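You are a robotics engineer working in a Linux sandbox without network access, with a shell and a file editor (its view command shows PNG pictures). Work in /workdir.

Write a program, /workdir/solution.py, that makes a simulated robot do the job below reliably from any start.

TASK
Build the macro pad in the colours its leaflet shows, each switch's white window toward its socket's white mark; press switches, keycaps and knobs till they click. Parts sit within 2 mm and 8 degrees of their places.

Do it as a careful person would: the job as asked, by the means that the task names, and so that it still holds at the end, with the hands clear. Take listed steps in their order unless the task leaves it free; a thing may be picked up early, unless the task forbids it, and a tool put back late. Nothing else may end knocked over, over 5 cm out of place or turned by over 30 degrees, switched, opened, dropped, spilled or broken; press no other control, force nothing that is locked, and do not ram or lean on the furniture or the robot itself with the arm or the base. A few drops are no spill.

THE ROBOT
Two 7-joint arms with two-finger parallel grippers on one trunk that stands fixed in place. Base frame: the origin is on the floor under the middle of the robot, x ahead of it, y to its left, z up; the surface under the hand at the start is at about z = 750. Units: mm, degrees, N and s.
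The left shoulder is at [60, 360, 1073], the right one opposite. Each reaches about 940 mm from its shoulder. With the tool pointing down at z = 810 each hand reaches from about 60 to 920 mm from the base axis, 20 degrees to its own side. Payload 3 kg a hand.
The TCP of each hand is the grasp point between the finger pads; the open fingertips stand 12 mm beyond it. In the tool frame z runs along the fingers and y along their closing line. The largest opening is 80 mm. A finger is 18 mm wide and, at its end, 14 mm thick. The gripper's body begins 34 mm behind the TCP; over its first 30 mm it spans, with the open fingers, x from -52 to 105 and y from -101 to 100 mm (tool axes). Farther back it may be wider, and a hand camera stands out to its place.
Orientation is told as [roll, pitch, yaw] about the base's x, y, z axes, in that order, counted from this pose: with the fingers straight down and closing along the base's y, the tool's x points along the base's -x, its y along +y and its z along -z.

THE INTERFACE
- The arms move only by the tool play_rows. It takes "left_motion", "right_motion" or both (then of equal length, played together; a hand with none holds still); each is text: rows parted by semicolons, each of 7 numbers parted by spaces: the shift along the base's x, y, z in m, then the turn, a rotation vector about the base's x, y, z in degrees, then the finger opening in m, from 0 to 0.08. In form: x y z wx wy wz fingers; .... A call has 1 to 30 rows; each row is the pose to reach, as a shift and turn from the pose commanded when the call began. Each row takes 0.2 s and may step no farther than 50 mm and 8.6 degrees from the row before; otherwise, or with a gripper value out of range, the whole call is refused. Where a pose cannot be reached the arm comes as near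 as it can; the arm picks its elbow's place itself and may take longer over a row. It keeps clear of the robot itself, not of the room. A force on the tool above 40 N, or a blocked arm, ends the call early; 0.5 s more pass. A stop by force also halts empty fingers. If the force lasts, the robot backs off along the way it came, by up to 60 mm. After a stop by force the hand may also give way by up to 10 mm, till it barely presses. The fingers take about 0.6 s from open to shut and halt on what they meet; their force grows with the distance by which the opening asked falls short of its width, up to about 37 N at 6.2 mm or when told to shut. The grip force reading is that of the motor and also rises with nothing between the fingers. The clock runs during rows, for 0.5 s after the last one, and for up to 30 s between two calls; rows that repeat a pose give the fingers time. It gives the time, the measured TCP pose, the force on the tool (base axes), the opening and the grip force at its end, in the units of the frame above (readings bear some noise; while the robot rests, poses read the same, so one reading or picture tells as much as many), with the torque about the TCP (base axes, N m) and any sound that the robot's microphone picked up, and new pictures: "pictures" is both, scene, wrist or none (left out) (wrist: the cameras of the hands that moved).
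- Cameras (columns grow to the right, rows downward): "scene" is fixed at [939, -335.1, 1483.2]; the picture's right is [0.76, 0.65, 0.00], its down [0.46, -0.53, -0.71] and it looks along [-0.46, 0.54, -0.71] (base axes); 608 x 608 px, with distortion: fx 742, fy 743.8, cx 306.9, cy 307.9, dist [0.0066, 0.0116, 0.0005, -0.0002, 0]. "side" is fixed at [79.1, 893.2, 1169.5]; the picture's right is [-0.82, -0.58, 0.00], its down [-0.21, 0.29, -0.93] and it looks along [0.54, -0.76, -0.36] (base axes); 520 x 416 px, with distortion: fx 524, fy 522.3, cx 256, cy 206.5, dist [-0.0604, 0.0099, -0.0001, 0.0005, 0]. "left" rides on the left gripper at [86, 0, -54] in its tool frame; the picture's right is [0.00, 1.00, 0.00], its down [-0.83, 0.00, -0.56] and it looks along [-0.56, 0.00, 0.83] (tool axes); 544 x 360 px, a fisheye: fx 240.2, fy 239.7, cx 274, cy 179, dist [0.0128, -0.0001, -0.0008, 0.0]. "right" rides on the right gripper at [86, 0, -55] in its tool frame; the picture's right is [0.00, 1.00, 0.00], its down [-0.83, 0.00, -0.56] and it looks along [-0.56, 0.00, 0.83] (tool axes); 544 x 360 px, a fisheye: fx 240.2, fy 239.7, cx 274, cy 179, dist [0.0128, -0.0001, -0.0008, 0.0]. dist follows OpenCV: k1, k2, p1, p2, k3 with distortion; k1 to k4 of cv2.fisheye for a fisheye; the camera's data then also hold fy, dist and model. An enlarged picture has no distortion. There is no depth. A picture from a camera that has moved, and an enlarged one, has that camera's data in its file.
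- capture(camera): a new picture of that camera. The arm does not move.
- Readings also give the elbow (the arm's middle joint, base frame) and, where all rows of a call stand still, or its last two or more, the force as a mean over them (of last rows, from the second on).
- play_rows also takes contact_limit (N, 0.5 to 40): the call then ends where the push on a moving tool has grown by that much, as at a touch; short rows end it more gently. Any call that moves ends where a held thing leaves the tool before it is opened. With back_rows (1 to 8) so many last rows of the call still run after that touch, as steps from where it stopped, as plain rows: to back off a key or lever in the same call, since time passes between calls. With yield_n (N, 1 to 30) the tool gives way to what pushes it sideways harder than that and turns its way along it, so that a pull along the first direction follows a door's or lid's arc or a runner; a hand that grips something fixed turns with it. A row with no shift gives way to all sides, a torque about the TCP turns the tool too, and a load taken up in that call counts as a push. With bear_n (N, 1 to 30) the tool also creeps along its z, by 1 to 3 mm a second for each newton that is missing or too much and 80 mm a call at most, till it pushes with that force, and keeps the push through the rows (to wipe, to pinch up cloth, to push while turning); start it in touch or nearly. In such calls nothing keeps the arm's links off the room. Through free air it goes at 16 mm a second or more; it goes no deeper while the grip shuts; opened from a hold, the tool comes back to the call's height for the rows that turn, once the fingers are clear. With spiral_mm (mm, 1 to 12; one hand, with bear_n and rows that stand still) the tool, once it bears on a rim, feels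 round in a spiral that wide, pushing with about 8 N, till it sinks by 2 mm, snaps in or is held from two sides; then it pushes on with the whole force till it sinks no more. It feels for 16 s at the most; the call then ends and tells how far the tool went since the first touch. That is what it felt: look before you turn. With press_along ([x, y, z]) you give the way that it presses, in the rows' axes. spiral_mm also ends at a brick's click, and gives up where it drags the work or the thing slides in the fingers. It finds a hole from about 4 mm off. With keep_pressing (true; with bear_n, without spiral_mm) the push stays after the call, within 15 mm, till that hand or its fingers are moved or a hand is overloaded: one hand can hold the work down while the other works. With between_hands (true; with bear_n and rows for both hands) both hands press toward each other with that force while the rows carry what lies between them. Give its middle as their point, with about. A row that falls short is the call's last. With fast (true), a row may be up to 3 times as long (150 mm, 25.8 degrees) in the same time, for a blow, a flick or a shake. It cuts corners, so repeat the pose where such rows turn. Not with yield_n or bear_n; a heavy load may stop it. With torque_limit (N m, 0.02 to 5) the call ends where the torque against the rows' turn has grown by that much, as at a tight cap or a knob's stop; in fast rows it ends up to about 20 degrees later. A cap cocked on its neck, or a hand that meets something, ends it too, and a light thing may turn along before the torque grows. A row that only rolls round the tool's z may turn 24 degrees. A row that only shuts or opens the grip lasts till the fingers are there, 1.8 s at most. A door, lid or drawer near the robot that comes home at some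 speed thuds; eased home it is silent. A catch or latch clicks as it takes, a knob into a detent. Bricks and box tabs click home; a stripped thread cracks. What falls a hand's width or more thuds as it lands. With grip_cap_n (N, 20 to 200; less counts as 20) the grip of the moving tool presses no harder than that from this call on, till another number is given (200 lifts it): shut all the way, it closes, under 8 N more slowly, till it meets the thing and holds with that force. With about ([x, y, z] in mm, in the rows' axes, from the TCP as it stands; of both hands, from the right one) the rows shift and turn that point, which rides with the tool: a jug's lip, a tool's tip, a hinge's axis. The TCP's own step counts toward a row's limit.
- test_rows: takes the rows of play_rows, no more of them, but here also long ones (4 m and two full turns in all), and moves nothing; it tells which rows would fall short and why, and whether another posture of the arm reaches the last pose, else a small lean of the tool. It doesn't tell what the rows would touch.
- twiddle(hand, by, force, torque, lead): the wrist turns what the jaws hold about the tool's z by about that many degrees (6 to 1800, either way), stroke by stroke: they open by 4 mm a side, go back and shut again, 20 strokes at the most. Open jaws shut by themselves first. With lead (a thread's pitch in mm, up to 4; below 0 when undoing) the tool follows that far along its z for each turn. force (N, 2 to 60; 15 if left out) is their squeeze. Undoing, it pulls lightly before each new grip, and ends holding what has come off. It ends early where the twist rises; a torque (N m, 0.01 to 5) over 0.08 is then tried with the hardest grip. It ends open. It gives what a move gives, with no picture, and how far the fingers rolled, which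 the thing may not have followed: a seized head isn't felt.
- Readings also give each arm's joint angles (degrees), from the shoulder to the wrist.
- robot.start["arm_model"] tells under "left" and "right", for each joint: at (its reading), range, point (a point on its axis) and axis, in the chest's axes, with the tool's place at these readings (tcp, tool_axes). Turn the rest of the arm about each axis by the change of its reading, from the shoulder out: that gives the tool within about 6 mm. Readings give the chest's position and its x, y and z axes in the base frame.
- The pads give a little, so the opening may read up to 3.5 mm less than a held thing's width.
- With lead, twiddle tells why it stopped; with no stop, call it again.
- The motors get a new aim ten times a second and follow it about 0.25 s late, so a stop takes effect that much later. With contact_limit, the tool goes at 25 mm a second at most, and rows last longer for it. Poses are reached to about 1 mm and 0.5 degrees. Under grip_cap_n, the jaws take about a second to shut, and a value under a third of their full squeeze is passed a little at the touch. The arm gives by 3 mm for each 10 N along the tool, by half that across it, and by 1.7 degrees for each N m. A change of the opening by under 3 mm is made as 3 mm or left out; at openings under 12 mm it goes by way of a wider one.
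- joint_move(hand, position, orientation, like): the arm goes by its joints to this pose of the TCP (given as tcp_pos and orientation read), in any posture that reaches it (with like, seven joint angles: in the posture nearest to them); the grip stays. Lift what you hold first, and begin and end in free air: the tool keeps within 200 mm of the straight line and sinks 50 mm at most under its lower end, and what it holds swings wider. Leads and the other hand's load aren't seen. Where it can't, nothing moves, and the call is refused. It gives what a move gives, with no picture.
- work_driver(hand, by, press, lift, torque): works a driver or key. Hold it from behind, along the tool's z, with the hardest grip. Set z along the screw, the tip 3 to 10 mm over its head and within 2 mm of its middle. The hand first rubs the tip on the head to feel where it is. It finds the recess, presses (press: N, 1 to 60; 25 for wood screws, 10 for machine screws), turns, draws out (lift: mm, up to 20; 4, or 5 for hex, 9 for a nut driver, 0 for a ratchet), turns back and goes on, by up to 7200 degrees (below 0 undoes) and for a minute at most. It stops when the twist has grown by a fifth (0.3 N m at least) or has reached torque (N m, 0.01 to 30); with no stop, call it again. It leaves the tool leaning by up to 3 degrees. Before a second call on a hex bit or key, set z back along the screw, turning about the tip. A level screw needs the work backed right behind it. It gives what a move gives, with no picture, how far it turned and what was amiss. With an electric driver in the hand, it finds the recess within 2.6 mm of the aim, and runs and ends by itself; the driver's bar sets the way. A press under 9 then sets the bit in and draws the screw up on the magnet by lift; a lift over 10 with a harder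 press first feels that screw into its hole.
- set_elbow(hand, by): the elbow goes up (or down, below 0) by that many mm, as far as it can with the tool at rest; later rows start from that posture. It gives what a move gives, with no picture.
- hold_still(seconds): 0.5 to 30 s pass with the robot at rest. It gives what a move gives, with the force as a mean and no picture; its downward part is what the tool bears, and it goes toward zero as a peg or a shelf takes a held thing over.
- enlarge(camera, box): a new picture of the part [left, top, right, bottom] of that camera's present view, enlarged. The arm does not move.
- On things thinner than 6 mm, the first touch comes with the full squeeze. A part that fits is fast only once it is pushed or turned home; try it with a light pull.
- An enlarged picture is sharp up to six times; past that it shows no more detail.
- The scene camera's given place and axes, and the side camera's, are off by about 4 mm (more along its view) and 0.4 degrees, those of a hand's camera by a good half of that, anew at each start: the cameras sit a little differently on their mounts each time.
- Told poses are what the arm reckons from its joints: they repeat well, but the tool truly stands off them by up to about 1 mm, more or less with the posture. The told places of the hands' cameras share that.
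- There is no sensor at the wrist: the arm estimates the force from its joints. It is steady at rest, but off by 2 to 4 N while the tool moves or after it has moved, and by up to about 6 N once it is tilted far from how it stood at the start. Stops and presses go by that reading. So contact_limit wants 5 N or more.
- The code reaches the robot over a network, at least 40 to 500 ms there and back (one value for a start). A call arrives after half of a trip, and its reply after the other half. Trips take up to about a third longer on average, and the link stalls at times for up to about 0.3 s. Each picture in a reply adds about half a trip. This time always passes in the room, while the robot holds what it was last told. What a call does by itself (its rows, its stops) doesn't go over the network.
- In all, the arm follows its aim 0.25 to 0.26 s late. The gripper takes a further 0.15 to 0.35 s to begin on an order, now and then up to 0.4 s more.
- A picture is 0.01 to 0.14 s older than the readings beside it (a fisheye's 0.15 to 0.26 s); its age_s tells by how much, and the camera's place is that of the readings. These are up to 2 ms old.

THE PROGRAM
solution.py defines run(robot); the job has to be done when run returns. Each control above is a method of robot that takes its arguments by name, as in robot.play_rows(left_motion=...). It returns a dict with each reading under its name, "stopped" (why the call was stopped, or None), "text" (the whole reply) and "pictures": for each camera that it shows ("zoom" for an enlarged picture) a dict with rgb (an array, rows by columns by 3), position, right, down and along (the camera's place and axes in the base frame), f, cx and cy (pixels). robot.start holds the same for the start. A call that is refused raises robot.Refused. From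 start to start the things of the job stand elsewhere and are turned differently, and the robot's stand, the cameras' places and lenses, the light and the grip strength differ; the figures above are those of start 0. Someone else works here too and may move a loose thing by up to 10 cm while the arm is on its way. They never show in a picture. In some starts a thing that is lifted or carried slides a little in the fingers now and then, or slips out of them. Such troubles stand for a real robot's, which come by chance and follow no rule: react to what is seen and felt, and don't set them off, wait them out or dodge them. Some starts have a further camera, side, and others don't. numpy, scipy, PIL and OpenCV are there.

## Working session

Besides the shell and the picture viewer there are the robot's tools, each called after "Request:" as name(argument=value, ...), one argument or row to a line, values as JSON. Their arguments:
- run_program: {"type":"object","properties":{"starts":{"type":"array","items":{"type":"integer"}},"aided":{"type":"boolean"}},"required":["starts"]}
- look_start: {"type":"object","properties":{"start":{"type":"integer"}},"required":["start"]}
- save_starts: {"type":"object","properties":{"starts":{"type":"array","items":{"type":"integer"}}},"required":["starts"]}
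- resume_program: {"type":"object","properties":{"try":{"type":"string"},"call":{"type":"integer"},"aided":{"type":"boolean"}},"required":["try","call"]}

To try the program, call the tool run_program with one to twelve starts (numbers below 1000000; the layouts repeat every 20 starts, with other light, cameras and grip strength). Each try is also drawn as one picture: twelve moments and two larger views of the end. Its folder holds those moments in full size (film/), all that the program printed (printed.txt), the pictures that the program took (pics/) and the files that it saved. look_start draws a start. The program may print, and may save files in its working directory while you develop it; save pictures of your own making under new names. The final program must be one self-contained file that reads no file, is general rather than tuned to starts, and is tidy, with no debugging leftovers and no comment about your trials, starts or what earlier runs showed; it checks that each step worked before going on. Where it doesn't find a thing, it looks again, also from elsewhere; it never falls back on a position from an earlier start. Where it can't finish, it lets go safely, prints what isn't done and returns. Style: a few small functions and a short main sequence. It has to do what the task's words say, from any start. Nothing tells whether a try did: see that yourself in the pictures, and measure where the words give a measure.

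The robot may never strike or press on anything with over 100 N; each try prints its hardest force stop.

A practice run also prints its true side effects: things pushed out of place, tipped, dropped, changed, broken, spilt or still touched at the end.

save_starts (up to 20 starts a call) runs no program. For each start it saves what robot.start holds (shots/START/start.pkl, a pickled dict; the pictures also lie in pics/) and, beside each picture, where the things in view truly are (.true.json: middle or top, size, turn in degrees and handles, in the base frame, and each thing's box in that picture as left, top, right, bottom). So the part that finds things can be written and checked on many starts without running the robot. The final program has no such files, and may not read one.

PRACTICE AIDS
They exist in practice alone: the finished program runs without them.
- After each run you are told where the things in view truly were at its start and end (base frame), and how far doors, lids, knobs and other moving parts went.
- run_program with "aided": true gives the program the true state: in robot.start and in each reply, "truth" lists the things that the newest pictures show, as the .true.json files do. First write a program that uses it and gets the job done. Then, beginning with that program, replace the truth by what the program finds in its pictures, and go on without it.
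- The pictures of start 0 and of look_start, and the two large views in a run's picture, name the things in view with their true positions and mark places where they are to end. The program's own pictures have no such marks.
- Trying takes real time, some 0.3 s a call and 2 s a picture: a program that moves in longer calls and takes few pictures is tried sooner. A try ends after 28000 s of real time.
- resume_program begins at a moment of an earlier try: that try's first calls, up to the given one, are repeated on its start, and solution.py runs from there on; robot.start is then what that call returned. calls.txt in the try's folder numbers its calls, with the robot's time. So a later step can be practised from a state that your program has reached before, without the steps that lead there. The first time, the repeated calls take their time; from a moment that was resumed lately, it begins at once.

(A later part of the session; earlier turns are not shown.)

View /workdir/dev/scenes0.png

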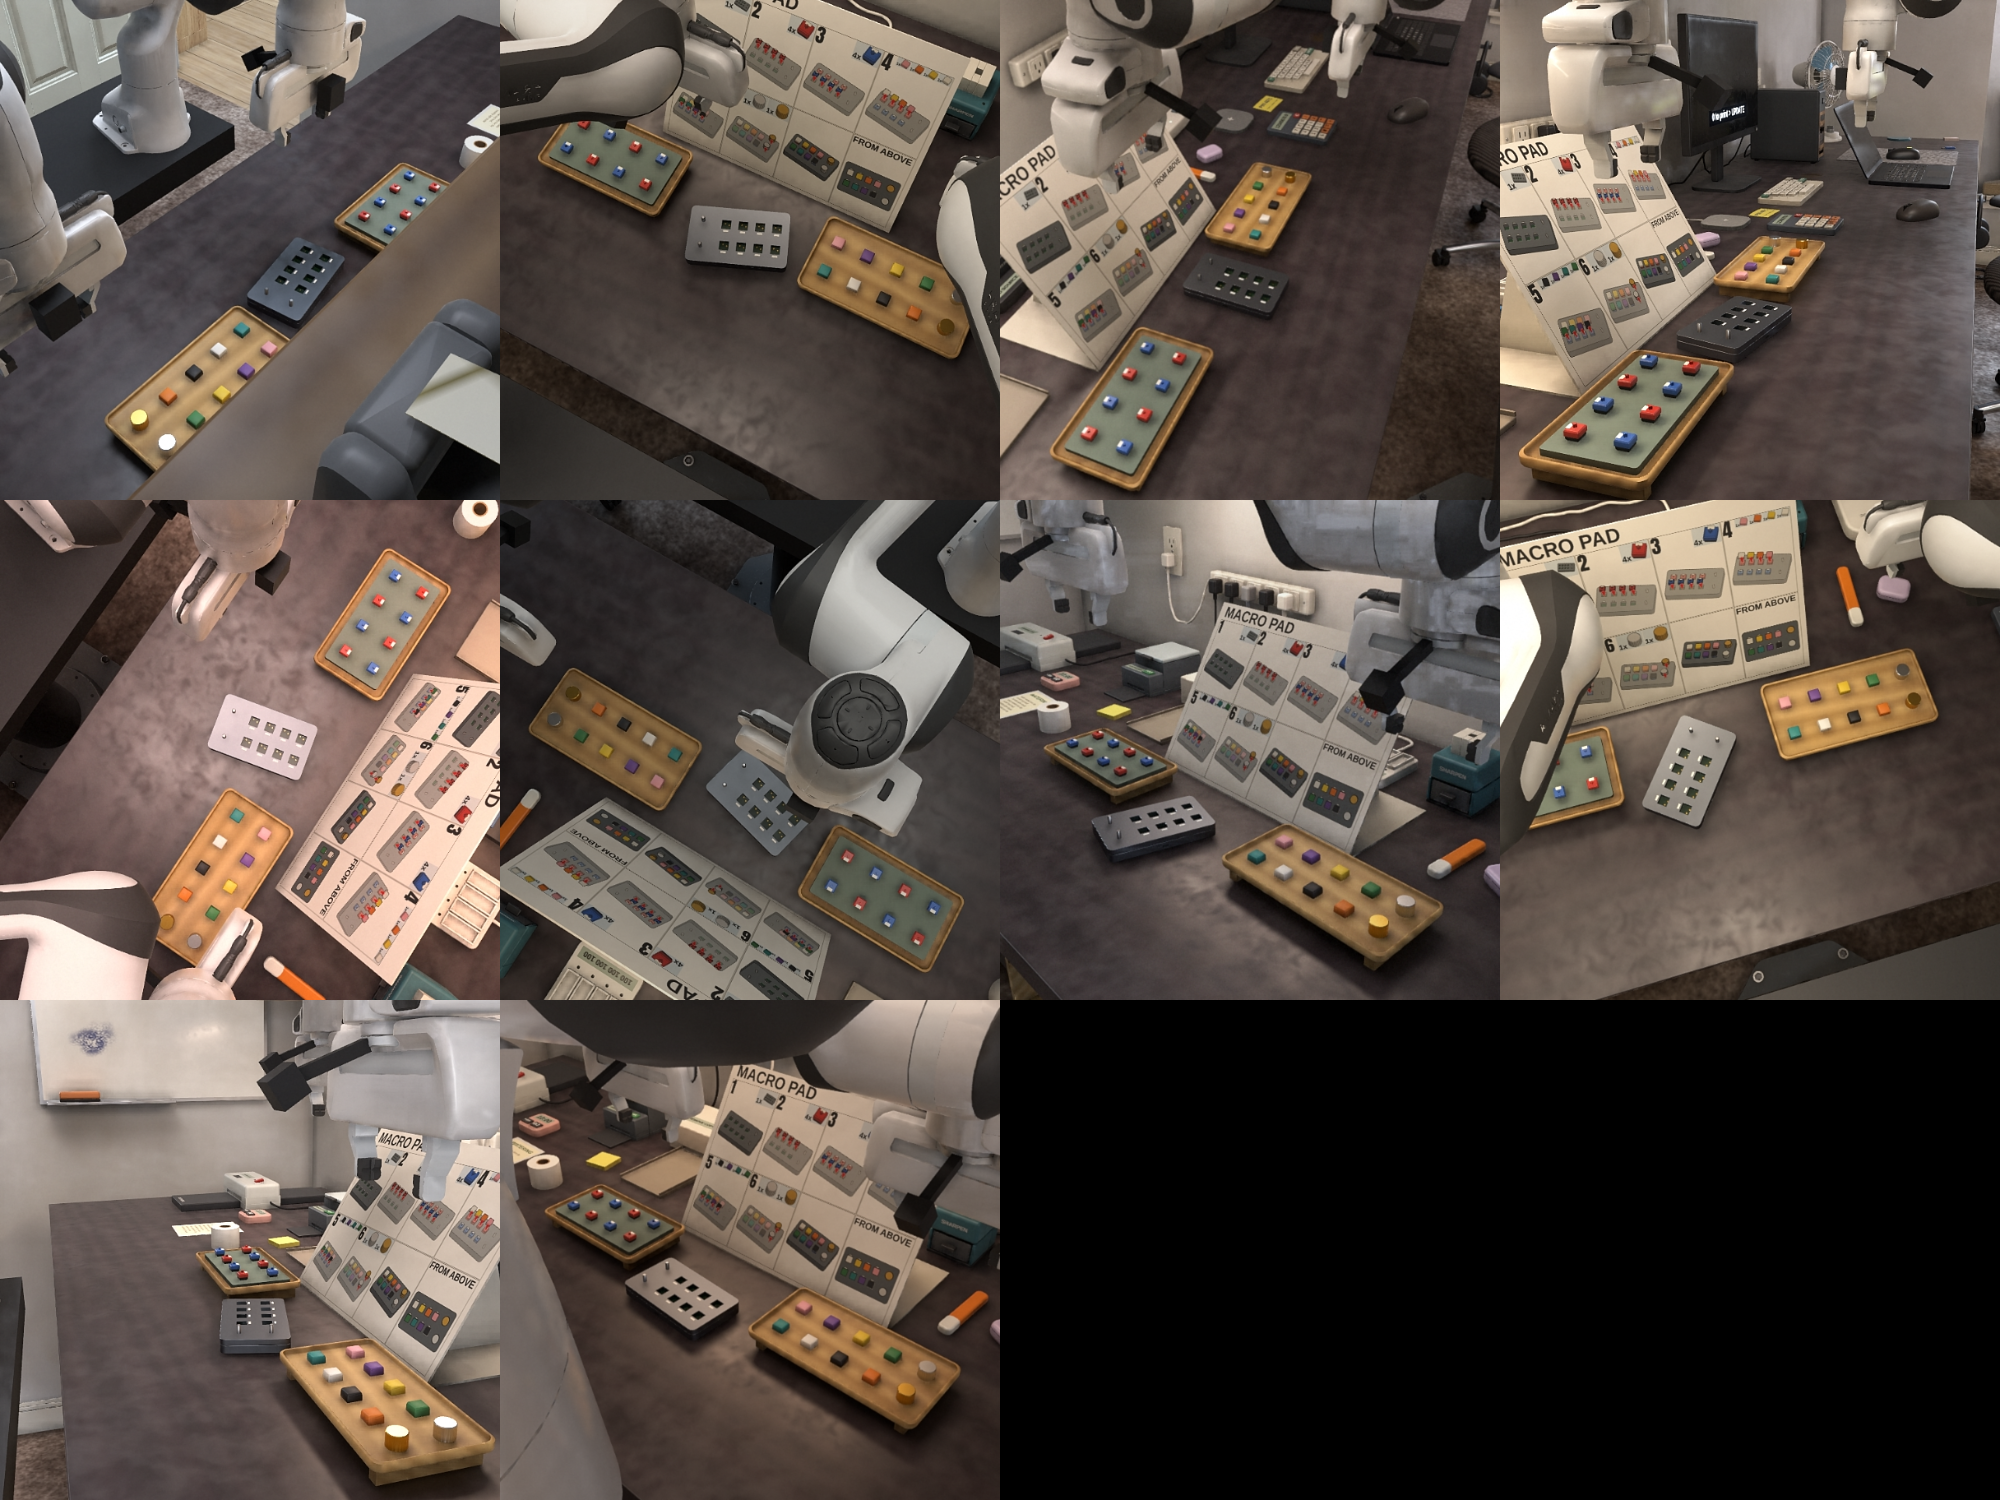

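```bash
cd /workdir; cat > dev/base.py <<'E'
import numpy as np, cv2, pickle
from scipy.spatial.transform import Rotation as Rot
R0=np.diag([-1.,1,-1])
def rz(a): return Rot.from_euler('z',a,degrees=True).as_matrix()
def ry(a): return Rot.from_euler('y',a,degrees=True).as_matrix()
def rx(a): return Rot.from_euler('x',a,degrees=True).as_matrix()
class Arm:
    def __init__(s,robot,name):
        s.r=robot; s.n=name; s.last=robot.start; s.sync(); s.gap=min(80,s.last[name+'_finger_gap']+0.1)
    def meas(s):
        return np.array(s.last[s.n+'_tcp_pos'],float), Rot.from_euler('xyz',s.last[s.n+'_orientation'],degrees=True).as_matrix()
    def sync(s): s.p,s.R=s.meas()
    def go(s,p=None,R=None,gap=None,step=45,hold=0,**kw):
        p=s.p if p is None else np.array(p,float); R=s.R if R is None else R; gap=s.gap if gap is None else gap
        d=p-s.p; w=Rot.from_matrix(R@s.R.T).as_rotvec(degrees=True)
        n=int(max(1,np.ceil(np.linalg.norm(d)/step),np.ceil(np.linalg.norm(w)/8)))
        rows=[np.r_[d*min(k,n)/n/1000,w*min(k,n)/n,gap/1000] for k in range(1,n+1+hold)]
        s.last=s.r.play_rows(**{s.n+'_motion':';'.join(' '.join('%.6f'%v for v in r) for r in rows)},**kw)
        s.p,s.R,s.gap=p,R,gap
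        if s.last['stopped']: print('STOP',s.last['stopped']); s.sync()
        return s.last
    def show(s,tag=''):
        l=s.last;n=s.n
        print(tag,'t',l['t'],'cmd',s.p.round(1),'pos',l[n+'_tcp_pos'],l[n+'_orientation'],'F',l[n+'_force'],'M',l[n+'_moment'],'gap',l[n+'_finger_gap'],l[n+'_grip_force'],[x for x in l['text'].split('\n') if not x.startswith(('left_','right_','chest','t:'))])
def keep(name,pic):
    pickle.dump(pic,open(name+'.pkl','wb')); cv2.imwrite(name+'.png',pic['rgb'][...,::-1])
def project(pic,P):
    d=np.atleast_2d(P)-pic['position']; x,y,z=d@pic['right'],d@pic['down'],d@pic['along']
    if pic.get('model')=='fisheye':
        r=np.hypot(x,y)+1e-9; t=np.arctan2(r,z); k=pic['dist']; t=t*(1+k[0]*t**2+k[1]*t**4+k[2]*t**6+k[3]*t**8); u,v=x/r*t,y/r*t
    else: u,v=x/z,y/z
    return np.c_[pic['cx']+pic['f']*u,pic['cy']+pic.get('fy',pic['f'])*v]
def zoom(robot,cam,pic,P,half):
    u,v=project(pic,P)[0]
    r=robot.enlarge(camera=cam,box=[int(u-half),int(v-half),int(u+half),int(v+half)])
    return r['pictures']['zoom']
E
cat dev/base.py > solution.py; cat >> solution.py <<'E'
def run(robot):
    L=Arm(robot,'left'); Rr=Arm(robot,'right')
    L.go([505,205,950],ry(-30),pictures='wrist'); L.show()
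    pic=L.last['pictures']['left']; keep('a_leaf',pic)
    r=robot.enlarge(camera='left',box=[130,60,420,300]); print(r['text']); z=r['pictures']['zoom']; keep('a_leafz',z); print({k:(v if k!='rgb' else v.shape) for k,v in z.items()})
    for k,P in enumerate([[740,70,800],[740,170,800],[740,260,800],[780,70,880],[780,260,880]]):
        keep('a_leafz%d'%k,zoom(robot,'left',pic,P,50))
    L.go([600,205,850],rz(0),pictures='wrist'); L.show()
    pic=L.last['pictures']['left']; keep('b_case',pic)
    z=zoom(robot,'left',pic,[561,205,770],130); keep('b_casez',z); print({k:(v if k!='rgb' else v.shape) for k,v in z.items()})
    z=zoom(robot,'left',pic,[561,205,770],45); keep('b_casez2',z); print({k:(v if k!='rgb' else v.shape) for k,v in z.items()})
    L.go([569,380,850]); L.go([569,380,820],pictures='wrist'); L.show()
    pic=L.last['pictures']['left']; keep('c_sw',pic)
    keep('c_swz',zoom(robot,'left',pic,[569,380,788],35))
    L.go([640,380,840],pictures='wrist'); pic=L.last['pictures']['left'];keep('c_swz2',zoom(robot,'left',pic,[569,380,788],35))
    L.go([505,380,950])
    Rr.go([595,-40,900]); Rr.go([595,-84,830],pictures='wrist'); Rr.show()
    pic=Rr.last['pictures']['right']; keep('d_cap',pic)
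    keep('d_capz',zoom(robot,'right',pic,[569,-84,779],35))
    keep('d_knobz',zoom(robot,'right',pic,[595,-133,779],70))
    print([ (t['name'],t['centre']) for t in Rr.last['truth']] if 'truth' in Rr.last else Rr.last.keys())
E
```

```text
(no output)
```

Request:
run_program(
  starts=[0],
  aided=true,
)

```text
start 0: the program crashed; ended at 5 s after 9 calls; force stops 0; side effects: none; picture: runs/003_start0/film.png
truly, at the start (base frame, mm): macro pad case middle [561.0, 205.0, 767.0], turned -82.0 degrees; red key switch middle [621.0, 530.0, 788.0], turned -90.0 degrees; white keycap middle [569.0, 14.0, 779.0], turned -90.0 degrees; red key switch middle [569.0, 480.0, 788.0], turned -90.0 degrees; yellow keycap middle [621.0, -35.0, 779.0], turned -90.0 degrees; red key switch middle [621.0, 430.0, 788.0], turned -90.0 degrees; orange keycap middle [569.0, -84.0, 779.0], turned -90.0 degrees; red key switch middle [569.0, 380.0, 788.0], turned -90.0 degrees; pink keycap middle [621.0, 63.0, 779.0], turned -90.0 degrees; blue key switch middle [569.0, 530.0, 788.0], turned -90.0 degrees; green keycap middle [621.0, -84.0, 779.0], turned -90.0 degrees; blue key switch middle [621.0, 480.0, 788.0], turned -90.0 degrees; teal keycap middle [569.0, 63.0, 779.0], turned -90.0 degrees; blue key switch middle [569.0, 430.0, 788.0], turned -90.0 degrees; purple keycap middle [621.0, 14.0, 779.0], turned -90.0 degrees; blue key switch middle [621.0, 380.0, 788.0], turned -90.0 degrees
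truly, at the end (base frame, mm): macro pad case middle [561.0, 205.0, 767.0], turned -82.0 degrees; red key switch middle [621.0, 530.0, 788.0], turned -90.0 degrees; white keycap middle [569.0, 14.0, 779.0], turned -90.0 degrees; red key switch middle [569.0, 480.0, 788.0], turned -90.0 degrees; yellow keycap middle [621.0, -35.0, 779.0], turned -90.0 degrees; red key switch middle [621.0, 430.0, 788.0], turned -90.0 degrees; orange keycap middle [569.0, -84.0, 779.0], turned -90.0 degrees; red key switch middle [569.0, 380.0, 788.0], turned -90.0 degrees; pink keycap middle [621.0, 63.0, 779.0], turned -90.0 degrees; blue key switch middle [569.0, 530.0, 788.0], turned -90.0 degrees; green keycap middle [621.0, -84.0, 779.0], turned -90.0 degrees; blue key switch middle [621.0, 480.0, 788.0], turned -90.0 degrees; teal keycap middle [569.0, 63.0, 779.0], turned -90.0 degrees; blue key switch middle [569.0, 430.0, 788.0], turned -90.0 degrees; purple keycap middle [621.0, 14.0, 779.0], turned -90.0 degrees; blue key switch middle [621.0, 380.0, 788.0], turned -90.0 degrees
 t 1.6 cmd [505. 205. 950.] pos [504.5, 205.3, 951.0] [0.2, -30.1, -0.1] F [-1.5, -2.5, 2.1] M [0.0, 0.08, 0.19] gap 79.9 0.0 ["left joints allow a turn about the tool's z of: [280.0, -150.0]"]
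1.49 times; it has an f, cx and cy of its own
{'position': array([403.9, 206. , 954.6]), 'right': array([0.002 , 1.    , 0.0022]), 'down': array([ 0.4339, -0.0029,  0.901 ]), 'along': array([ 9.010e-01, -9.000e-04, -4.339e-01]), 'f': 357.8, 'cx': 269.3, 'cy': 269.7, 'age_s': 0.245, 'rgb': (544, 544, 3)}
 t 4.8 cmd [600. 205. 850.] pos [599.7, 204.9, 850.0] [-0.2, 0.3, 0.0] F [2.2, -1.2, 1.7] M [0.07, 0.29, -0.01] gap 79.9 0.0 ["left joints allow a turn about the tool's z of: [260.0, -140.0]"]
Traceback (most recent call last):
  File "solution.py", line 46, in run
    z=zoom(robot,'left',pic,[561,205,770],130); keep('b_casez',z); print({k:(v if k!='rgb' else v.shape) for k,v in z.items()})
  File "solution.py", line 35, in zoom
    r=robot.enlarge(camera=cam,box=[int(u-half),int(v-half),int(u+half),int(v+half)])
Refused: -14 is not a number from 0 to 360
```

```bash
cd /workdir; ls runs/003_start0 runs/003_start0/pics; cat runs/003_start0/calls.txt | cut -c1-200; cat > dev/mont.py <<'E'
import sys,cv2,numpy as np
out,cols,size=sys.argv[1],int(sys.argv[2]),int(sys.argv[3])
ims=[]
for f in sys.argv[4:]:
    im=cv2.imread(f); s=size/max(im.shape[:2]); im=cv2.resize(im,None,fx=s,fy=s,interpolation=cv2.INTER_AREA if s<1 else cv2.INTER_CUBIC); ims.append(im)
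H=max(i.shape[0] for i in ims); W=max(i.shape[1] for i in ims)
ims=[np.pad(i,((0,H-i.shape[0]),(0,W-i.shape[1]),(0,0))) for i in ims]
while len(ims)%cols: ims.append(np.zeros_like(ims[0]))
cv2.imwrite(out,np.vstack([np.hstack(ims[r:r+cols]) for r in range(0,len(ims),cols)]))
E
cd runs/003_start0; python3 ../../dev/mont.py ../../dev/m.png 3 544 a_leafz.png a_leafz?.png; python3 -c "
import cv2
im=cv2.imread('../../dev/m.png'); cv2.imwrite('../../dev/m.png',im[::-1,::-1])"
```

```text
runs/003_start0:
a_leaf.pkl
a_leaf.png
a_leafz.pkl
a_leafz.png
a_leafz0.pkl
a_leafz0.png
a_leafz1.pkl
a_leafz1.png
a_leafz2.pkl
a_leafz2.png
a_leafz3.pkl
a_leafz3.png
a_leafz4.pkl
a_leafz4.png
b_case.pkl
b_case.png
calls.txt
film
film.png
pics
printed.txt
solution.py

runs/003_start0/pics:
000_left.json
000_left.png
000_right.json
000_right.png
000_scene.json
000_scene.png
000_side.json
000_side.png
001_left.json
001_left.png
002_zoom.json
002_zoom.png
003_zoom.json
003_zoom.png
004_zoom.json
004_zoom.png
005_zoom.json
005_zoom.png
006_zoom.json
006_zoom.png
007_zoom.json
007_zoom.png
008_left.json
008_left.png
1 1.6 s play_rows
2 1.9 s enlarge
3 2.2 s enlarge
4 2.4 s enlarge
5 2.7 s enlarge
6 3.0 s enlarge
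7 3.3 s enlarge
8 4.8 s play_rows
```

View /workdir/dev/m.png

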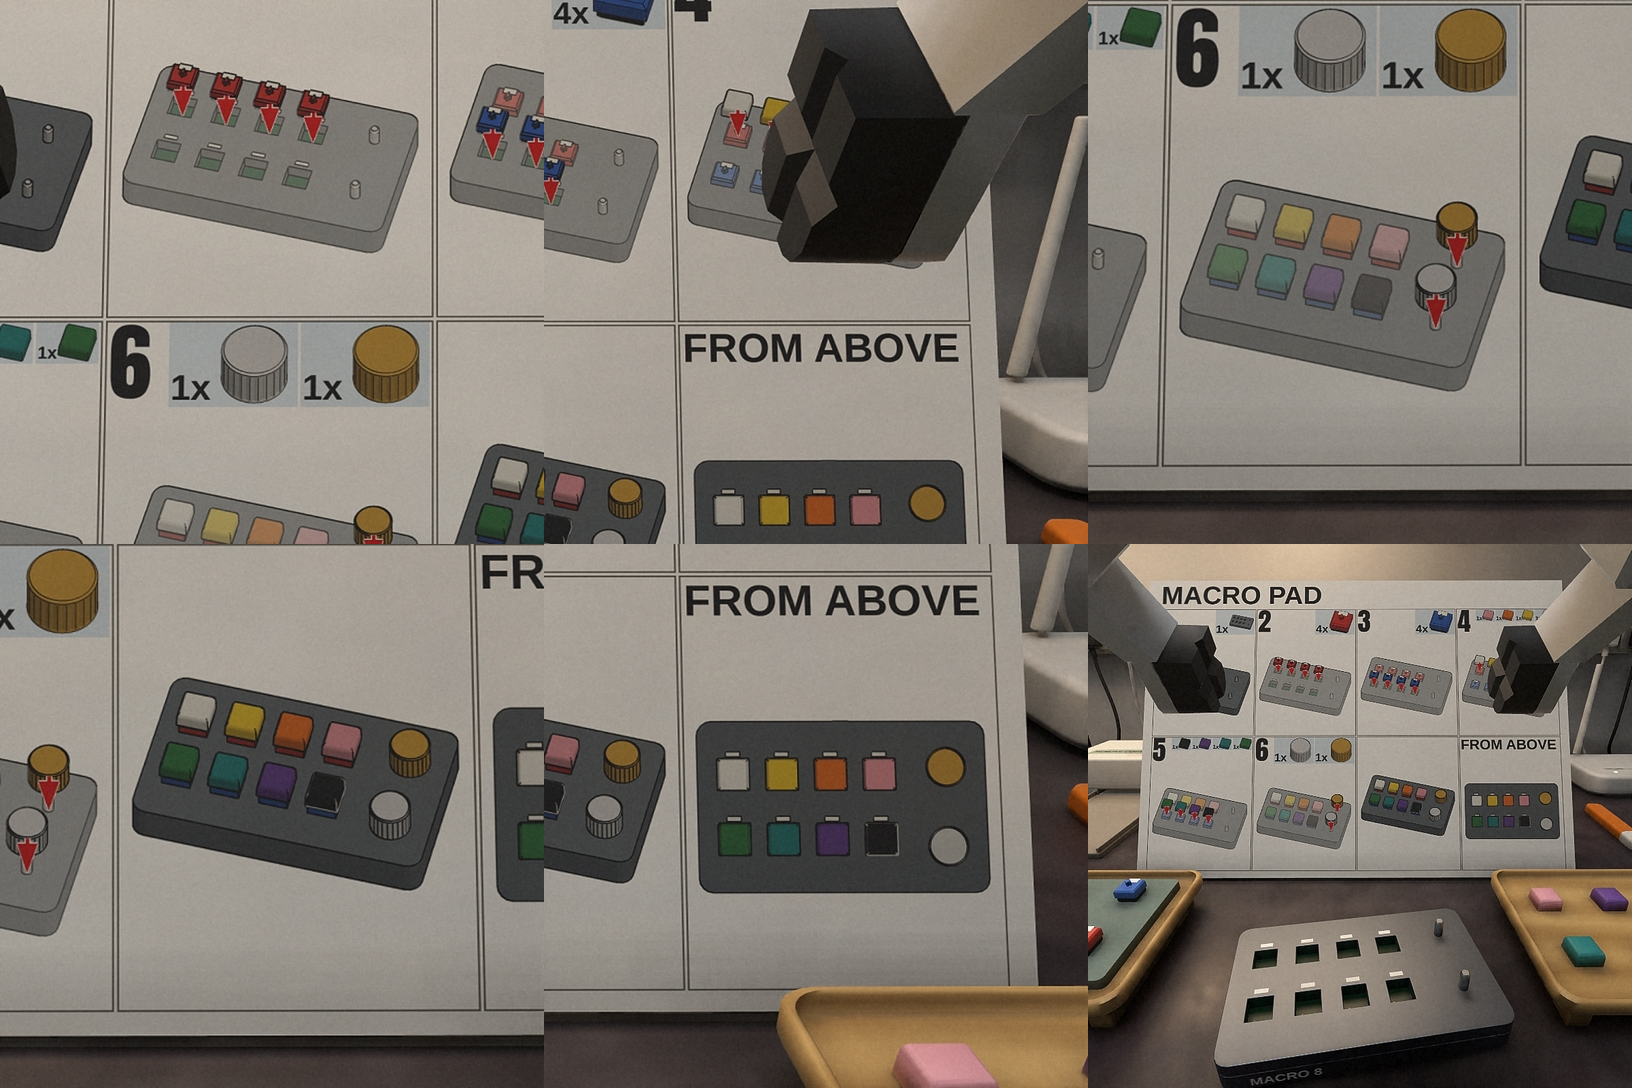

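```bash
cd /workdir; python3 - <<'E'
s=open('dev/base.py').read()
s=s.replace("    r=robot.enlarge(camera=cam,box=[int(u-half)","    u=np.clip(u,half,544-half); v=np.clip(v,half,360-half)\n    r=robot.enlarge(camera=cam,box=[int(u-half)")
open('dev/base.py','w').write(s)
E
cat dev/base.py > solution.py; cat >> solution.py <<'E'
def run(robot):
    L=Arm(robot,'left'); Rr=Arm(robot,'right')
    L.go([600,205,850],rz(0),pictures='wrist'); L.show()
    pic=L.last['pictures']['left']; keep('b_case',pic)
    z=zoom(robot,'left',pic,[561,205,770],130); keep('b_casez',z); print({k:(v if k!='rgb' else v.shape) for k,v in z.items()})
    z=zoom(robot,'left',pic,[561,205,770],45); keep('b_casez2',z); print({k:(v if k!='rgb' else v.shape) for k,v in z.items()})
    L.go([590,150,820],rz(0),pictures='wrist'); pic=L.last['pictures']['left']
    keep('b_shaft',zoom(robot,'left',pic,[569,150,780],60))
    L.go([569,380,850]); L.go([569,380,820],pictures='wrist'); L.show()
    pic=L.last['pictures']['left']; keep('c_sw',pic)
    keep('c_swz',zoom(robot,'left',pic,[569,380,788],35))
    L.go([640,380,840],pictures='wrist'); pic=L.last['pictures']['left'];keep('c_swz2',zoom(robot,'left',pic,[569,380,788],35))
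    L.go([530,380,820],pictures='wrist'); pic=L.last['pictures']['left'];keep('c_swz3',zoom(robot,'left',pic,[569,380,788],35))
    L.go([530,380,880],gap=0,hold=4,pictures='wrist'); pic=L.last['pictures']['left'];keep('c_fing',pic); keep('c_fingz',zoom(robot,'left',pic,L.p,60)); L.show()
    L.go(gap=16,hold=4,pictures='wrist'); pic=L.last['pictures']['left'];keep('c_fing16',pic); keep('c_fingz16',zoom(robot,'left',pic,L.p,60)); L.show()
    z=robot.capture(camera='side')['pictures']['side']; keep('side',z)
    u,v=project(z,L.p)[0]; keep('sidez',robot.enlarge(camera='side',box=[int(u-40),int(v-50),int(u+40),int(v+30)])['pictures']['zoom'])
    z=robot.capture(camera='scene')['pictures']['scene']
    u,v=project(z,L.p)[0]; keep('scenez',robot.enlarge(camera='scene',box=[int(u-40),int(v-50),int(u+40),int(v+30)])['pictures']['zoom'])
    L.go([505,380,950])
    Rr.go([595,-40,900]); Rr.go([595,-84,830],pictures='wrist'); Rr.show()
    pic=Rr.last['pictures']['right']; keep('d_cap',pic)
    keep('d_capz',zoom(robot,'right',pic,[569,-84,779],35))
    keep('d_knobz',zoom(robot,'right',pic,[595,-133,779],70))
E
```

```text
(no output)
```

Request:
run_program(
  starts=[0],
)

```text
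start 0: the program ran to its end; ended at 20 s after 25 calls; force stops 0; side effects: none; picture: runs/004_start0/film.png
truly, at the start (base frame, mm): macro pad case middle [561.0, 205.0, 767.0], turned -82.0 degrees; red key switch middle [621.0, 530.0, 788.0], turned -90.0 degrees; white keycap middle [569.0, 14.0, 779.0], turned -90.0 degrees; red key switch middle [569.0, 480.0, 788.0], turned -90.0 degrees; yellow keycap middle [621.0, -35.0, 779.0], turned -90.0 degrees; red key switch middle [621.0, 430.0, 788.0], turned -90.0 degrees; orange keycap middle [569.0, -84.0, 779.0], turned -90.0 degrees; red key switch middle [569.0, 380.0, 788.0], turned -90.0 degrees; pink keycap middle [621.0, 63.0, 779.0], turned -90.0 degrees; blue key switch middle [569.0, 530.0, 788.0], turned -90.0 degrees; green keycap middle [621.0, -84.0, 779.0], turned -90.0 degrees; blue key switch middle [621.0, 480.0, 788.0], turned -90.0 degrees; teal keycap middle [569.0, 63.0, 779.0], turned -90.0 degrees; blue key switch middle [569.0, 430.0, 788.0], turned -90.0 degrees; purple keycap middle [621.0, 14.0, 779.0], turned -90.0 degrees; blue key switch middle [621.0, 380.0, 788.0], turned -90.0 degrees
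truly, at the end (base frame, mm): macro pad case middle [561.0, 205.0, 767.0], turned -82.0 degrees; red key switch middle [621.0, 530.0, 788.0], turned -90.0 degrees; white keycap middle [569.0, 14.0, 779.0], turned -90.0 degrees; red key switch middle [569.0, 480.0, 788.0], turned -90.0 degrees; yellow keycap middle [621.0, -35.0, 779.0], turned -90.0 degrees; red key switch middle [621.0, 430.0, 788.0], turned -90.0 degrees; orange keycap middle [569.0, -84.0, 779.0], turned -90.0 degrees; red key switch middle [569.0, 380.0, 788.0], turned -90.0 degrees; pink keycap middle [621.0, 63.0, 779.0], turned -90.0 degrees; blue key switch middle [569.0, 530.0, 788.0], turned -90.0 degrees; green keycap middle [621.0, -84.0, 779.0], turned -90.0 degrees; blue key switch middle [621.0, 480.0, 788.0], turned -90.0 degrees; teal keycap middle [569.0, 63.0, 779.0], turned -90.0 degrees; blue key switch middle [569.0, 430.0, 788.0], turned -90.0 degrees; purple keycap middle [621.0, 14.0, 779.0], turned -90.0 degrees; blue key switch middle [621.0, 380.0, 788.0], turned -90.0 degrees
 t 1.6 cmd [600. 205. 850.] pos [599.6, 204.8, 850.5] [0.1, 0.1, -0.1] F [2.3, -1.6, 1.9] M [-0.03, 0.32, 0.11] gap 79.9 0.0 ["left joints allow a turn about the tool's z of: [260.0, -140.0]"]
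{'position': array([514.4, 205.7, 904.3]), 'right': array([3.1e-03, 1.0e+00, 5.0e-04]), 'down': array([ 0.8267, -0.0028,  0.5628]), 'along': array([ 0.5628, -0.0014, -0.8267]), 'f': 358.0, 'cx': 274.6, 'cy': 389.9, 'age_s': 0.242, 'rgb': (544, 544, 3)}
{'position': array([514.4, 205.8, 904.3]), 'right': array([2.8e-03, 1.0e+00, 1.0e-04]), 'down': array([ 0.8264, -0.0024,  0.5632]), 'along': array([ 0.5632, -0.0015, -0.8264]), 'f': 1312.7, 'cx': 277.8, 'cy': 648.0, 'age_s': 0.255, 'rgb': (544, 544, 3)}
 t 6.5 cmd [569. 380. 820.] pos [569.0, 380.3, 820.5] [0.0, 0.0, -0.1] F [0.2, -2.1, 2.3] M [0.2, 0.05, 0.03] gap 79.9 0.2 ["left joints allow a turn about the tool's z of: [250.0, -160.0]"]
 t 11.8 cmd [530. 380. 880.] pos [529.4, 380.6, 880.3] [0.0, -0.2, -0.1] F [1.6, -1.5, 0.0] M [0.12, 0.2, 0.06] gap 0.0 24.4 ["left joints allow a turn about the tool's z of: [210.0, -120.0]"]
 t 14.3 cmd [530. 380. 880.] pos [529.4, 380.6, 880.2] [0.0, -0.2, -0.1] F [1.8, -1.5, -0.2] M [0.13, 0.21, 0.06] gap 16.0 0.1 ["left joints allow a turn about the tool's z of: [210.0, -120.0]"]
 t 19.7 cmd [595. -84. 830.] pos [595.5, -83.9, 829.8] [0.0, 0.0, -0.1] F [1.1, -1.4, 0.2] M [0.11, 0.07, -0.04] gap 79.9 0.0 ["right joints allow a turn about the tool's z of: [130.0, -270.0]"]
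```

```bash
cd /workdir/runs/004_start0; python3 ../../dev/mont.py ../../dev/m.png 4 480 b_casez.png b_casez2.png b_shaft.png c_swz.png c_swz2.png c_swz3.png d_capz.png d_knobz.png c_fingz.png c_fingz16.png sidez.png scenez.png
```

```text
(no output)
```

View /workdir/dev/m.png

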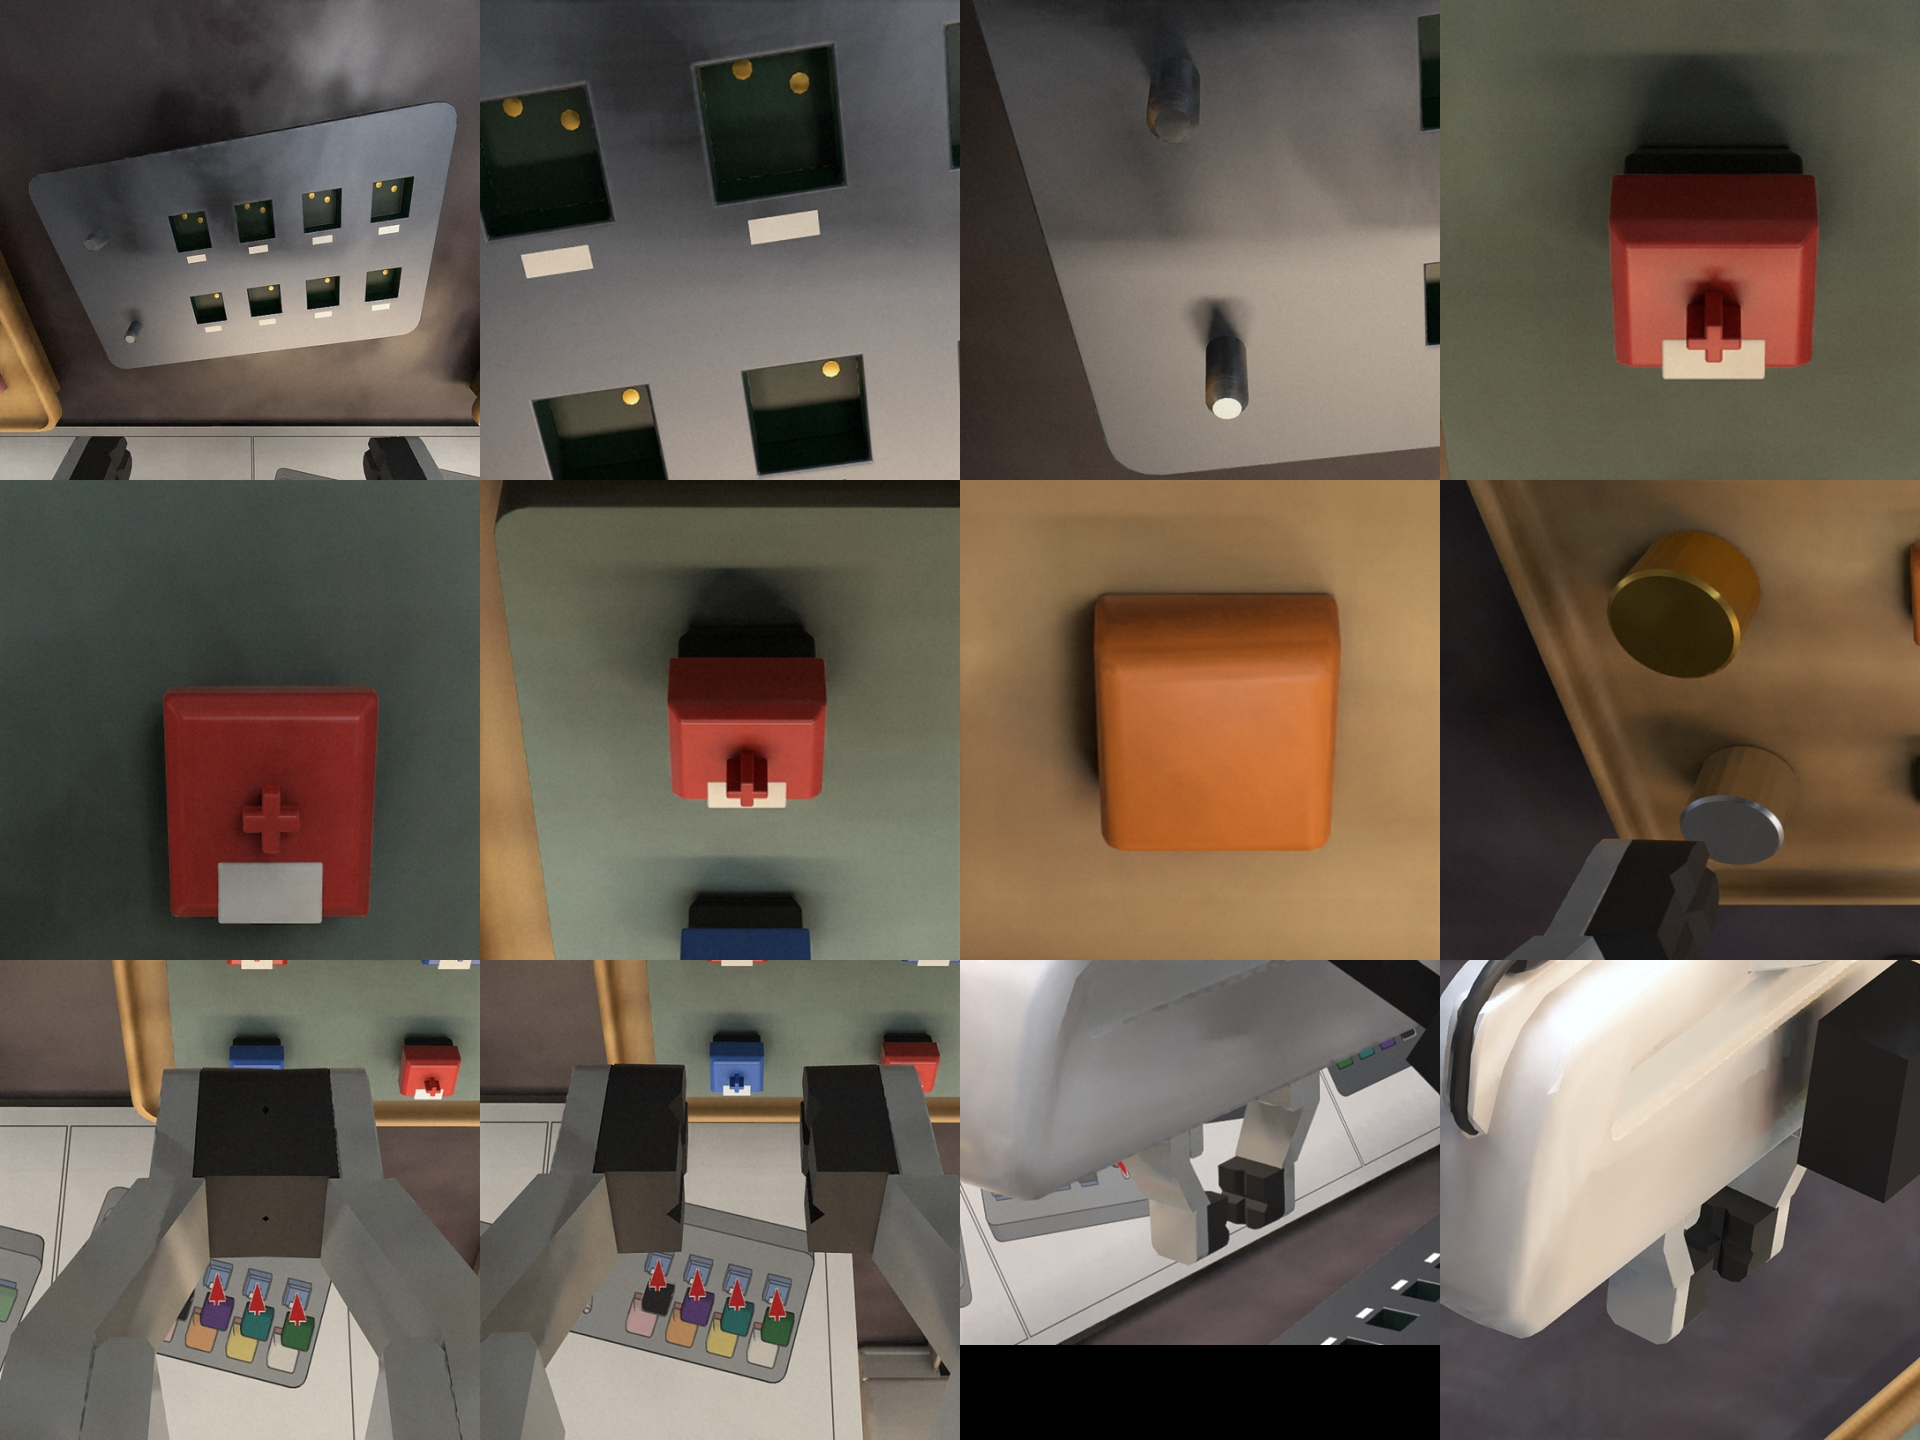

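```bash
cd /workdir; cat > dev/tools.py <<'E'
import sys; sys.path.insert(0,'/workdir/dev')
from base import *
def ld(p): return pickle.load(open(p,'rb'))
def ortho(pic,c,yaw,z,w,h,s):
    u,v=np.meshgrid((np.arange(int(w*s))-(w*s-1)/2)/s,-(np.arange(int(h*s))-(h*s-1)/2)/s)
    a=np.radians(yaw); P=np.stack([c[0]+u*np.cos(a)-v*np.sin(a),c[1]+u*np.sin(a)+v*np.cos(a),0*u+z],-1)
    q=project(pic,P.reshape(-1,3)).reshape(u.shape+(2,)).astype(np.float32)
    return cv2.remap(pic['rgb'],q[...,0],q[...,1],cv2.INTER_LINEAR)
def ray(pic,uv):
    uv=np.atleast_2d(uv); x=(uv[:,0]-pic['cx'])/pic['f']; y=(uv[:,1]-pic['cy'])/pic.get('fy',pic['f'])
    if pic.get('model')=='fisheye':
        r=np.hypot(x,y)+1e-9; k=pic['dist']; t=r.copy()
        for _ in range(5): t=r/(1+k[0]*t**2+k[1]*t**4+k[2]*t**6+k[3]*t**8)
        x,y,z=x/r*np.sin(t),y/r*np.sin(t),np.cos(t)
    else: z=np.ones_like(x)
    return x[:,None]*pic['right']+y[:,None]*pic['down']+z[:,None]*pic['along']
def onz(pic,uv,z):
    d=ray(pic,uv); return pic['position']+d*((z-pic['position'][2])/d[:,2])[:,None]
def blobs(pic,thr,amin=10):
    g=pic['rgb'].min(2).astype(np.float32)
    th=cv2.morphologyEx(g,cv2.MORPH_TOPHAT,np.ones((thr,thr),np.uint8))
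    n,l,st,c=cv2.connectedComponentsWithStats((th>45).astype(np.uint8))
    return [c[i] for i in range(1,n) if st[i,4]>amin]
E
python3 - <<'E'
import sys; sys.path.insert(0,'/workdir/dev')
from tools import *
a=ld('runs/004_start0/b_casez.pkl'); b=ld('runs/003_start0/a_leafz.pkl')
def marks(p,z):
    P=onz(p,np.array(blobs(p,13)),z); Q=(P-[561,205,0])@rz(-82)
    Q=Q[(abs(Q[:,0])<75)&(abs(Q[:,1])<45)]
    return Q[np.lexsort((Q[:,0],np.round(Q[:,1]/10)))][:,:2]
for z in (768,770,772):
    print(z); print(marks(a,z).round(2).tolist()); print(marks(b,z).round(2).tolist())
im=np.vstack([ortho(a,(561,205),-82,770,170,100,6),ortho(b,(561,205),-82,770,170,100,6)]).copy()
for x in range(-80,81,10):
    cv2.line(im,(int(509.5+x*6),0),(int(509.5+x*6),12),(255,255,0))
    cv2.line(im,(int(509.5+x*6),295),(int(509.5+x*6),305),(255,255,0))
cv2.imwrite('dev/m.png',im[...,::-1])
E
```

```text
768
[[-63.01, -18.63], [-56.99, -20.88], [-37.18, -18.45], [-31.13, -20.75], [-5.66, -20.55], [13.98, -18.09], [20.08, -20.42], [-62.82, -2.95], [-35.34, -2.73], [-7.86, -2.52], [19.51, -2.31], [-63.42, 15.88], [-37.58, 16.09], [-11.68, 16.31], [14.24, 16.63], [-63.13, 33.69], [-35.69, 33.9], [-7.88, 34.14], [19.2, 34.33], [62.86, 34.24]]
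[[-62.31, -0.02], [-34.48, 0.22], [-6.99, 0.38], [20.66, 0.66], [64.24, -4.79], [-62.24, 36.69], [-34.88, 36.84], [-7.18, 37.16], [20.46, 37.37], [63.67, 42.87]]
770
[[-62.2, -19.03], [-56.26, -21.25], [-36.74, -18.85], [-30.78, -21.12], [-5.68, -20.92], [13.67, -18.5], [19.68, -20.8], [-62.01, -3.58], [-34.92, -3.37], [-7.85, -3.15], [19.12, -2.95], [-62.59, 14.97], [-37.13, 15.17], [-11.61, 15.4], [13.93, 15.71], [-62.31, 32.52], [-35.28, 32.73], [-7.87, 32.97], [18.82, 33.15], [61.83, 33.07]]
[[63.31, -6.4], [-61.89, -1.69], [-34.35, -1.44], [-7.16, -1.29], [20.19, -1.02], [-61.82, 34.63], [-34.75, 34.78], [-7.35, 35.09], [20.0, 35.3], [62.74, 40.75]]
772
[[-61.38, -19.44], [-55.53, -21.62], [-36.3, -19.26], [-30.42, -21.49], [-5.7, -21.3], [13.36, -18.91], [19.28, -21.17], [-61.19, -4.21], [-34.51, -4.01], [-7.84, -3.79], [18.73, -3.59], [-61.77, 14.07], [-36.68, 14.26], [-11.55, 14.48], [13.61, 14.79], [-61.49, 31.35], [-34.86, 31.56], [-7.86, 31.79], [18.43, 31.97], [60.8, 31.89]]
[[62.38, -8.02], [-61.47, -3.35], [-34.23, -3.11], [-7.33, -2.96], [19.73, -2.69], [-61.4, 32.57], [-34.63, 32.72], [-7.52, 33.03], [19.53, 33.23], [61.82, 38.62]]
```

View /workdir/dev/m.png

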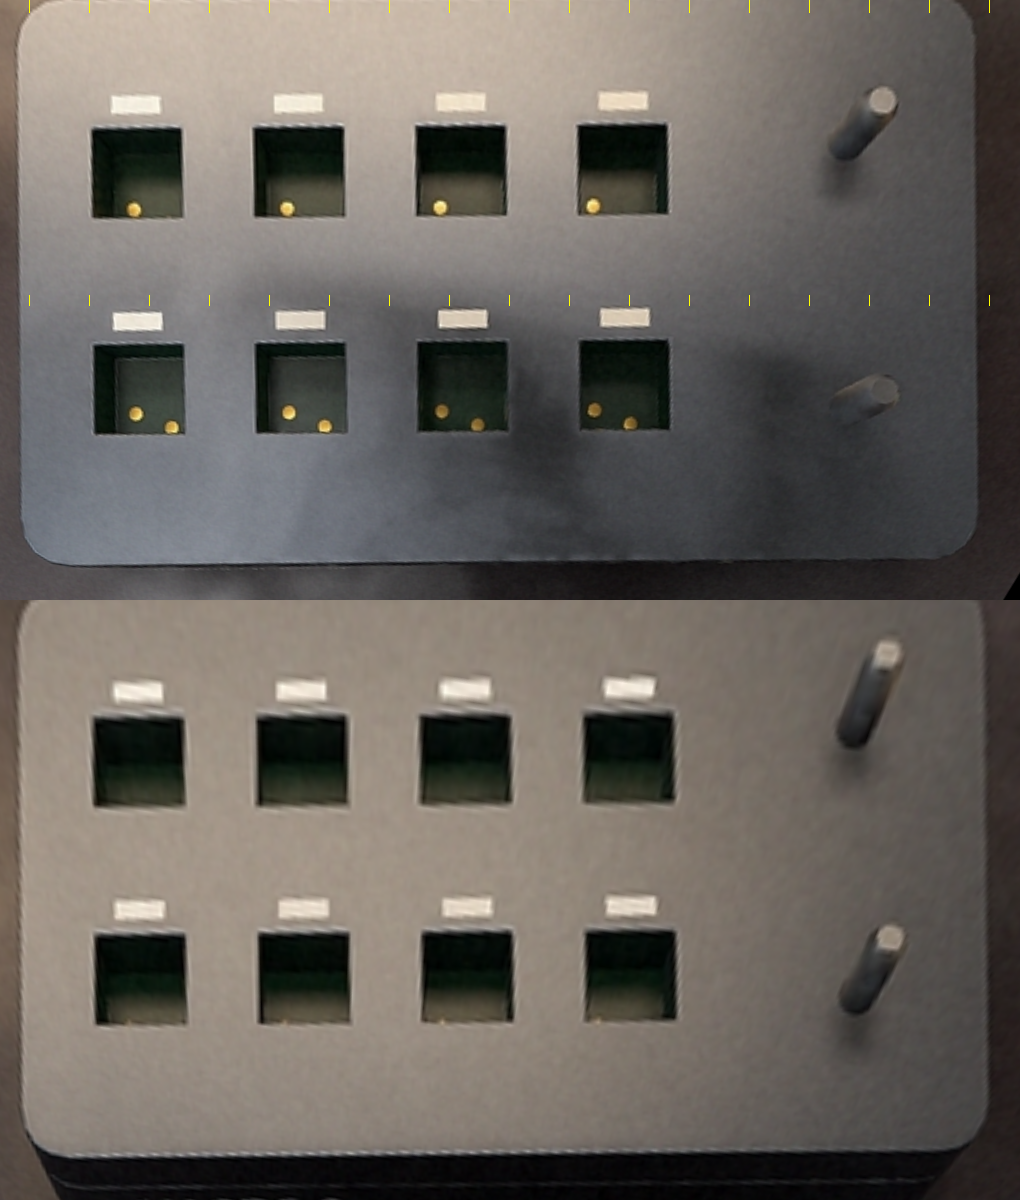

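```bash
cd /workdir; cat dev/base.py > solution.py; cat >> solution.py <<'E'
def zbox(robot,cam,pic,P):
    q=project(pic,P); a,b=q.min(0),q.max(0); c=(a+b)/2; h=min(179,max(b-a)/2+3)
    u=np.clip(c[0],h,544-h); v=np.clip(c[1],h,360-h)
    return robot.enlarge(camera=cam,box=[int(u-h),int(v-h),int(u+h),int(v+h)])['pictures']['zoom']
def run(robot):
    T=[t for t in robot.start['truth'] if 'case' in t['name']][0]; c=np.array(T['centre']); c[2]=770; cy=T['yaw']
    box=c+np.array([[x,y,0] for x in(-70,30) for y in(-28,34)])@rz(cy).T
    L=Arm(robot,'left'); Rr=Arm(robot,'right'); data=[]
    for A,s in((L,1),(Rr,-1)):
        A.go([450,s*400,1000])
    for A,s in((L,1),(Rr,-1)):
        A.go([*box.mean(0)[:2],950])
        for yaw,off,h in [(0,0,120),(0,20,50),(0,-20,35),(-45,0,50),(-90,0,120),(-90,20,50),(-90,-20,35),(0,40,90),(45,0,50),(90,0,120),(90,20,50),(90,-20,35)]:
            A.go(box.mean(0)+rz(yaw)@[off,0,h],rz(yaw),hold=2,pictures='wrist'); pic=A.last['pictures'][A.n]
            z=zbox(robot,A.n,pic,box)
            data.append(dict(hand=A.n,kind='case',pic=z,raw=pic,pose=A.meas(),cmd=(A.p,A.R),q=A.last[A.n+'_joint angles']))
        A.go([*box.mean(0)[:2],900],rz(0))
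        for g in (80,40,16):
            A.go(gap=g,hold=4,pictures='wrist'); pic=A.last['pictures'][A.n]
            z=zbox(robot,A.n,pic,A.p+np.array([[x,y,z] for x in(-12,12) for y in(-g/2-16,g/2+16) for z in(-14,12)]))
            data.append(dict(hand=A.n,kind='fing',pic=z,raw=pic,pose=A.meas(),gap=A.last[A.n+'_finger_gap']))
        e=[]
        for d in ([.3,0,0],[.3,0,0],[-.3,0,0],[0,.3,0],[0,.3,0],[0,-.3,0],[0,0,-1]):
            A.go(A.p+d); e.append((A.meas()[0]-A.p).round(1).tolist())
        print(e)
        A.go([450,s*400,1000],gap=80)
    pickle.dump(dict(data=data,truth=T),open('cal.pkl','wb'))
E
```

```text
(no output)
```

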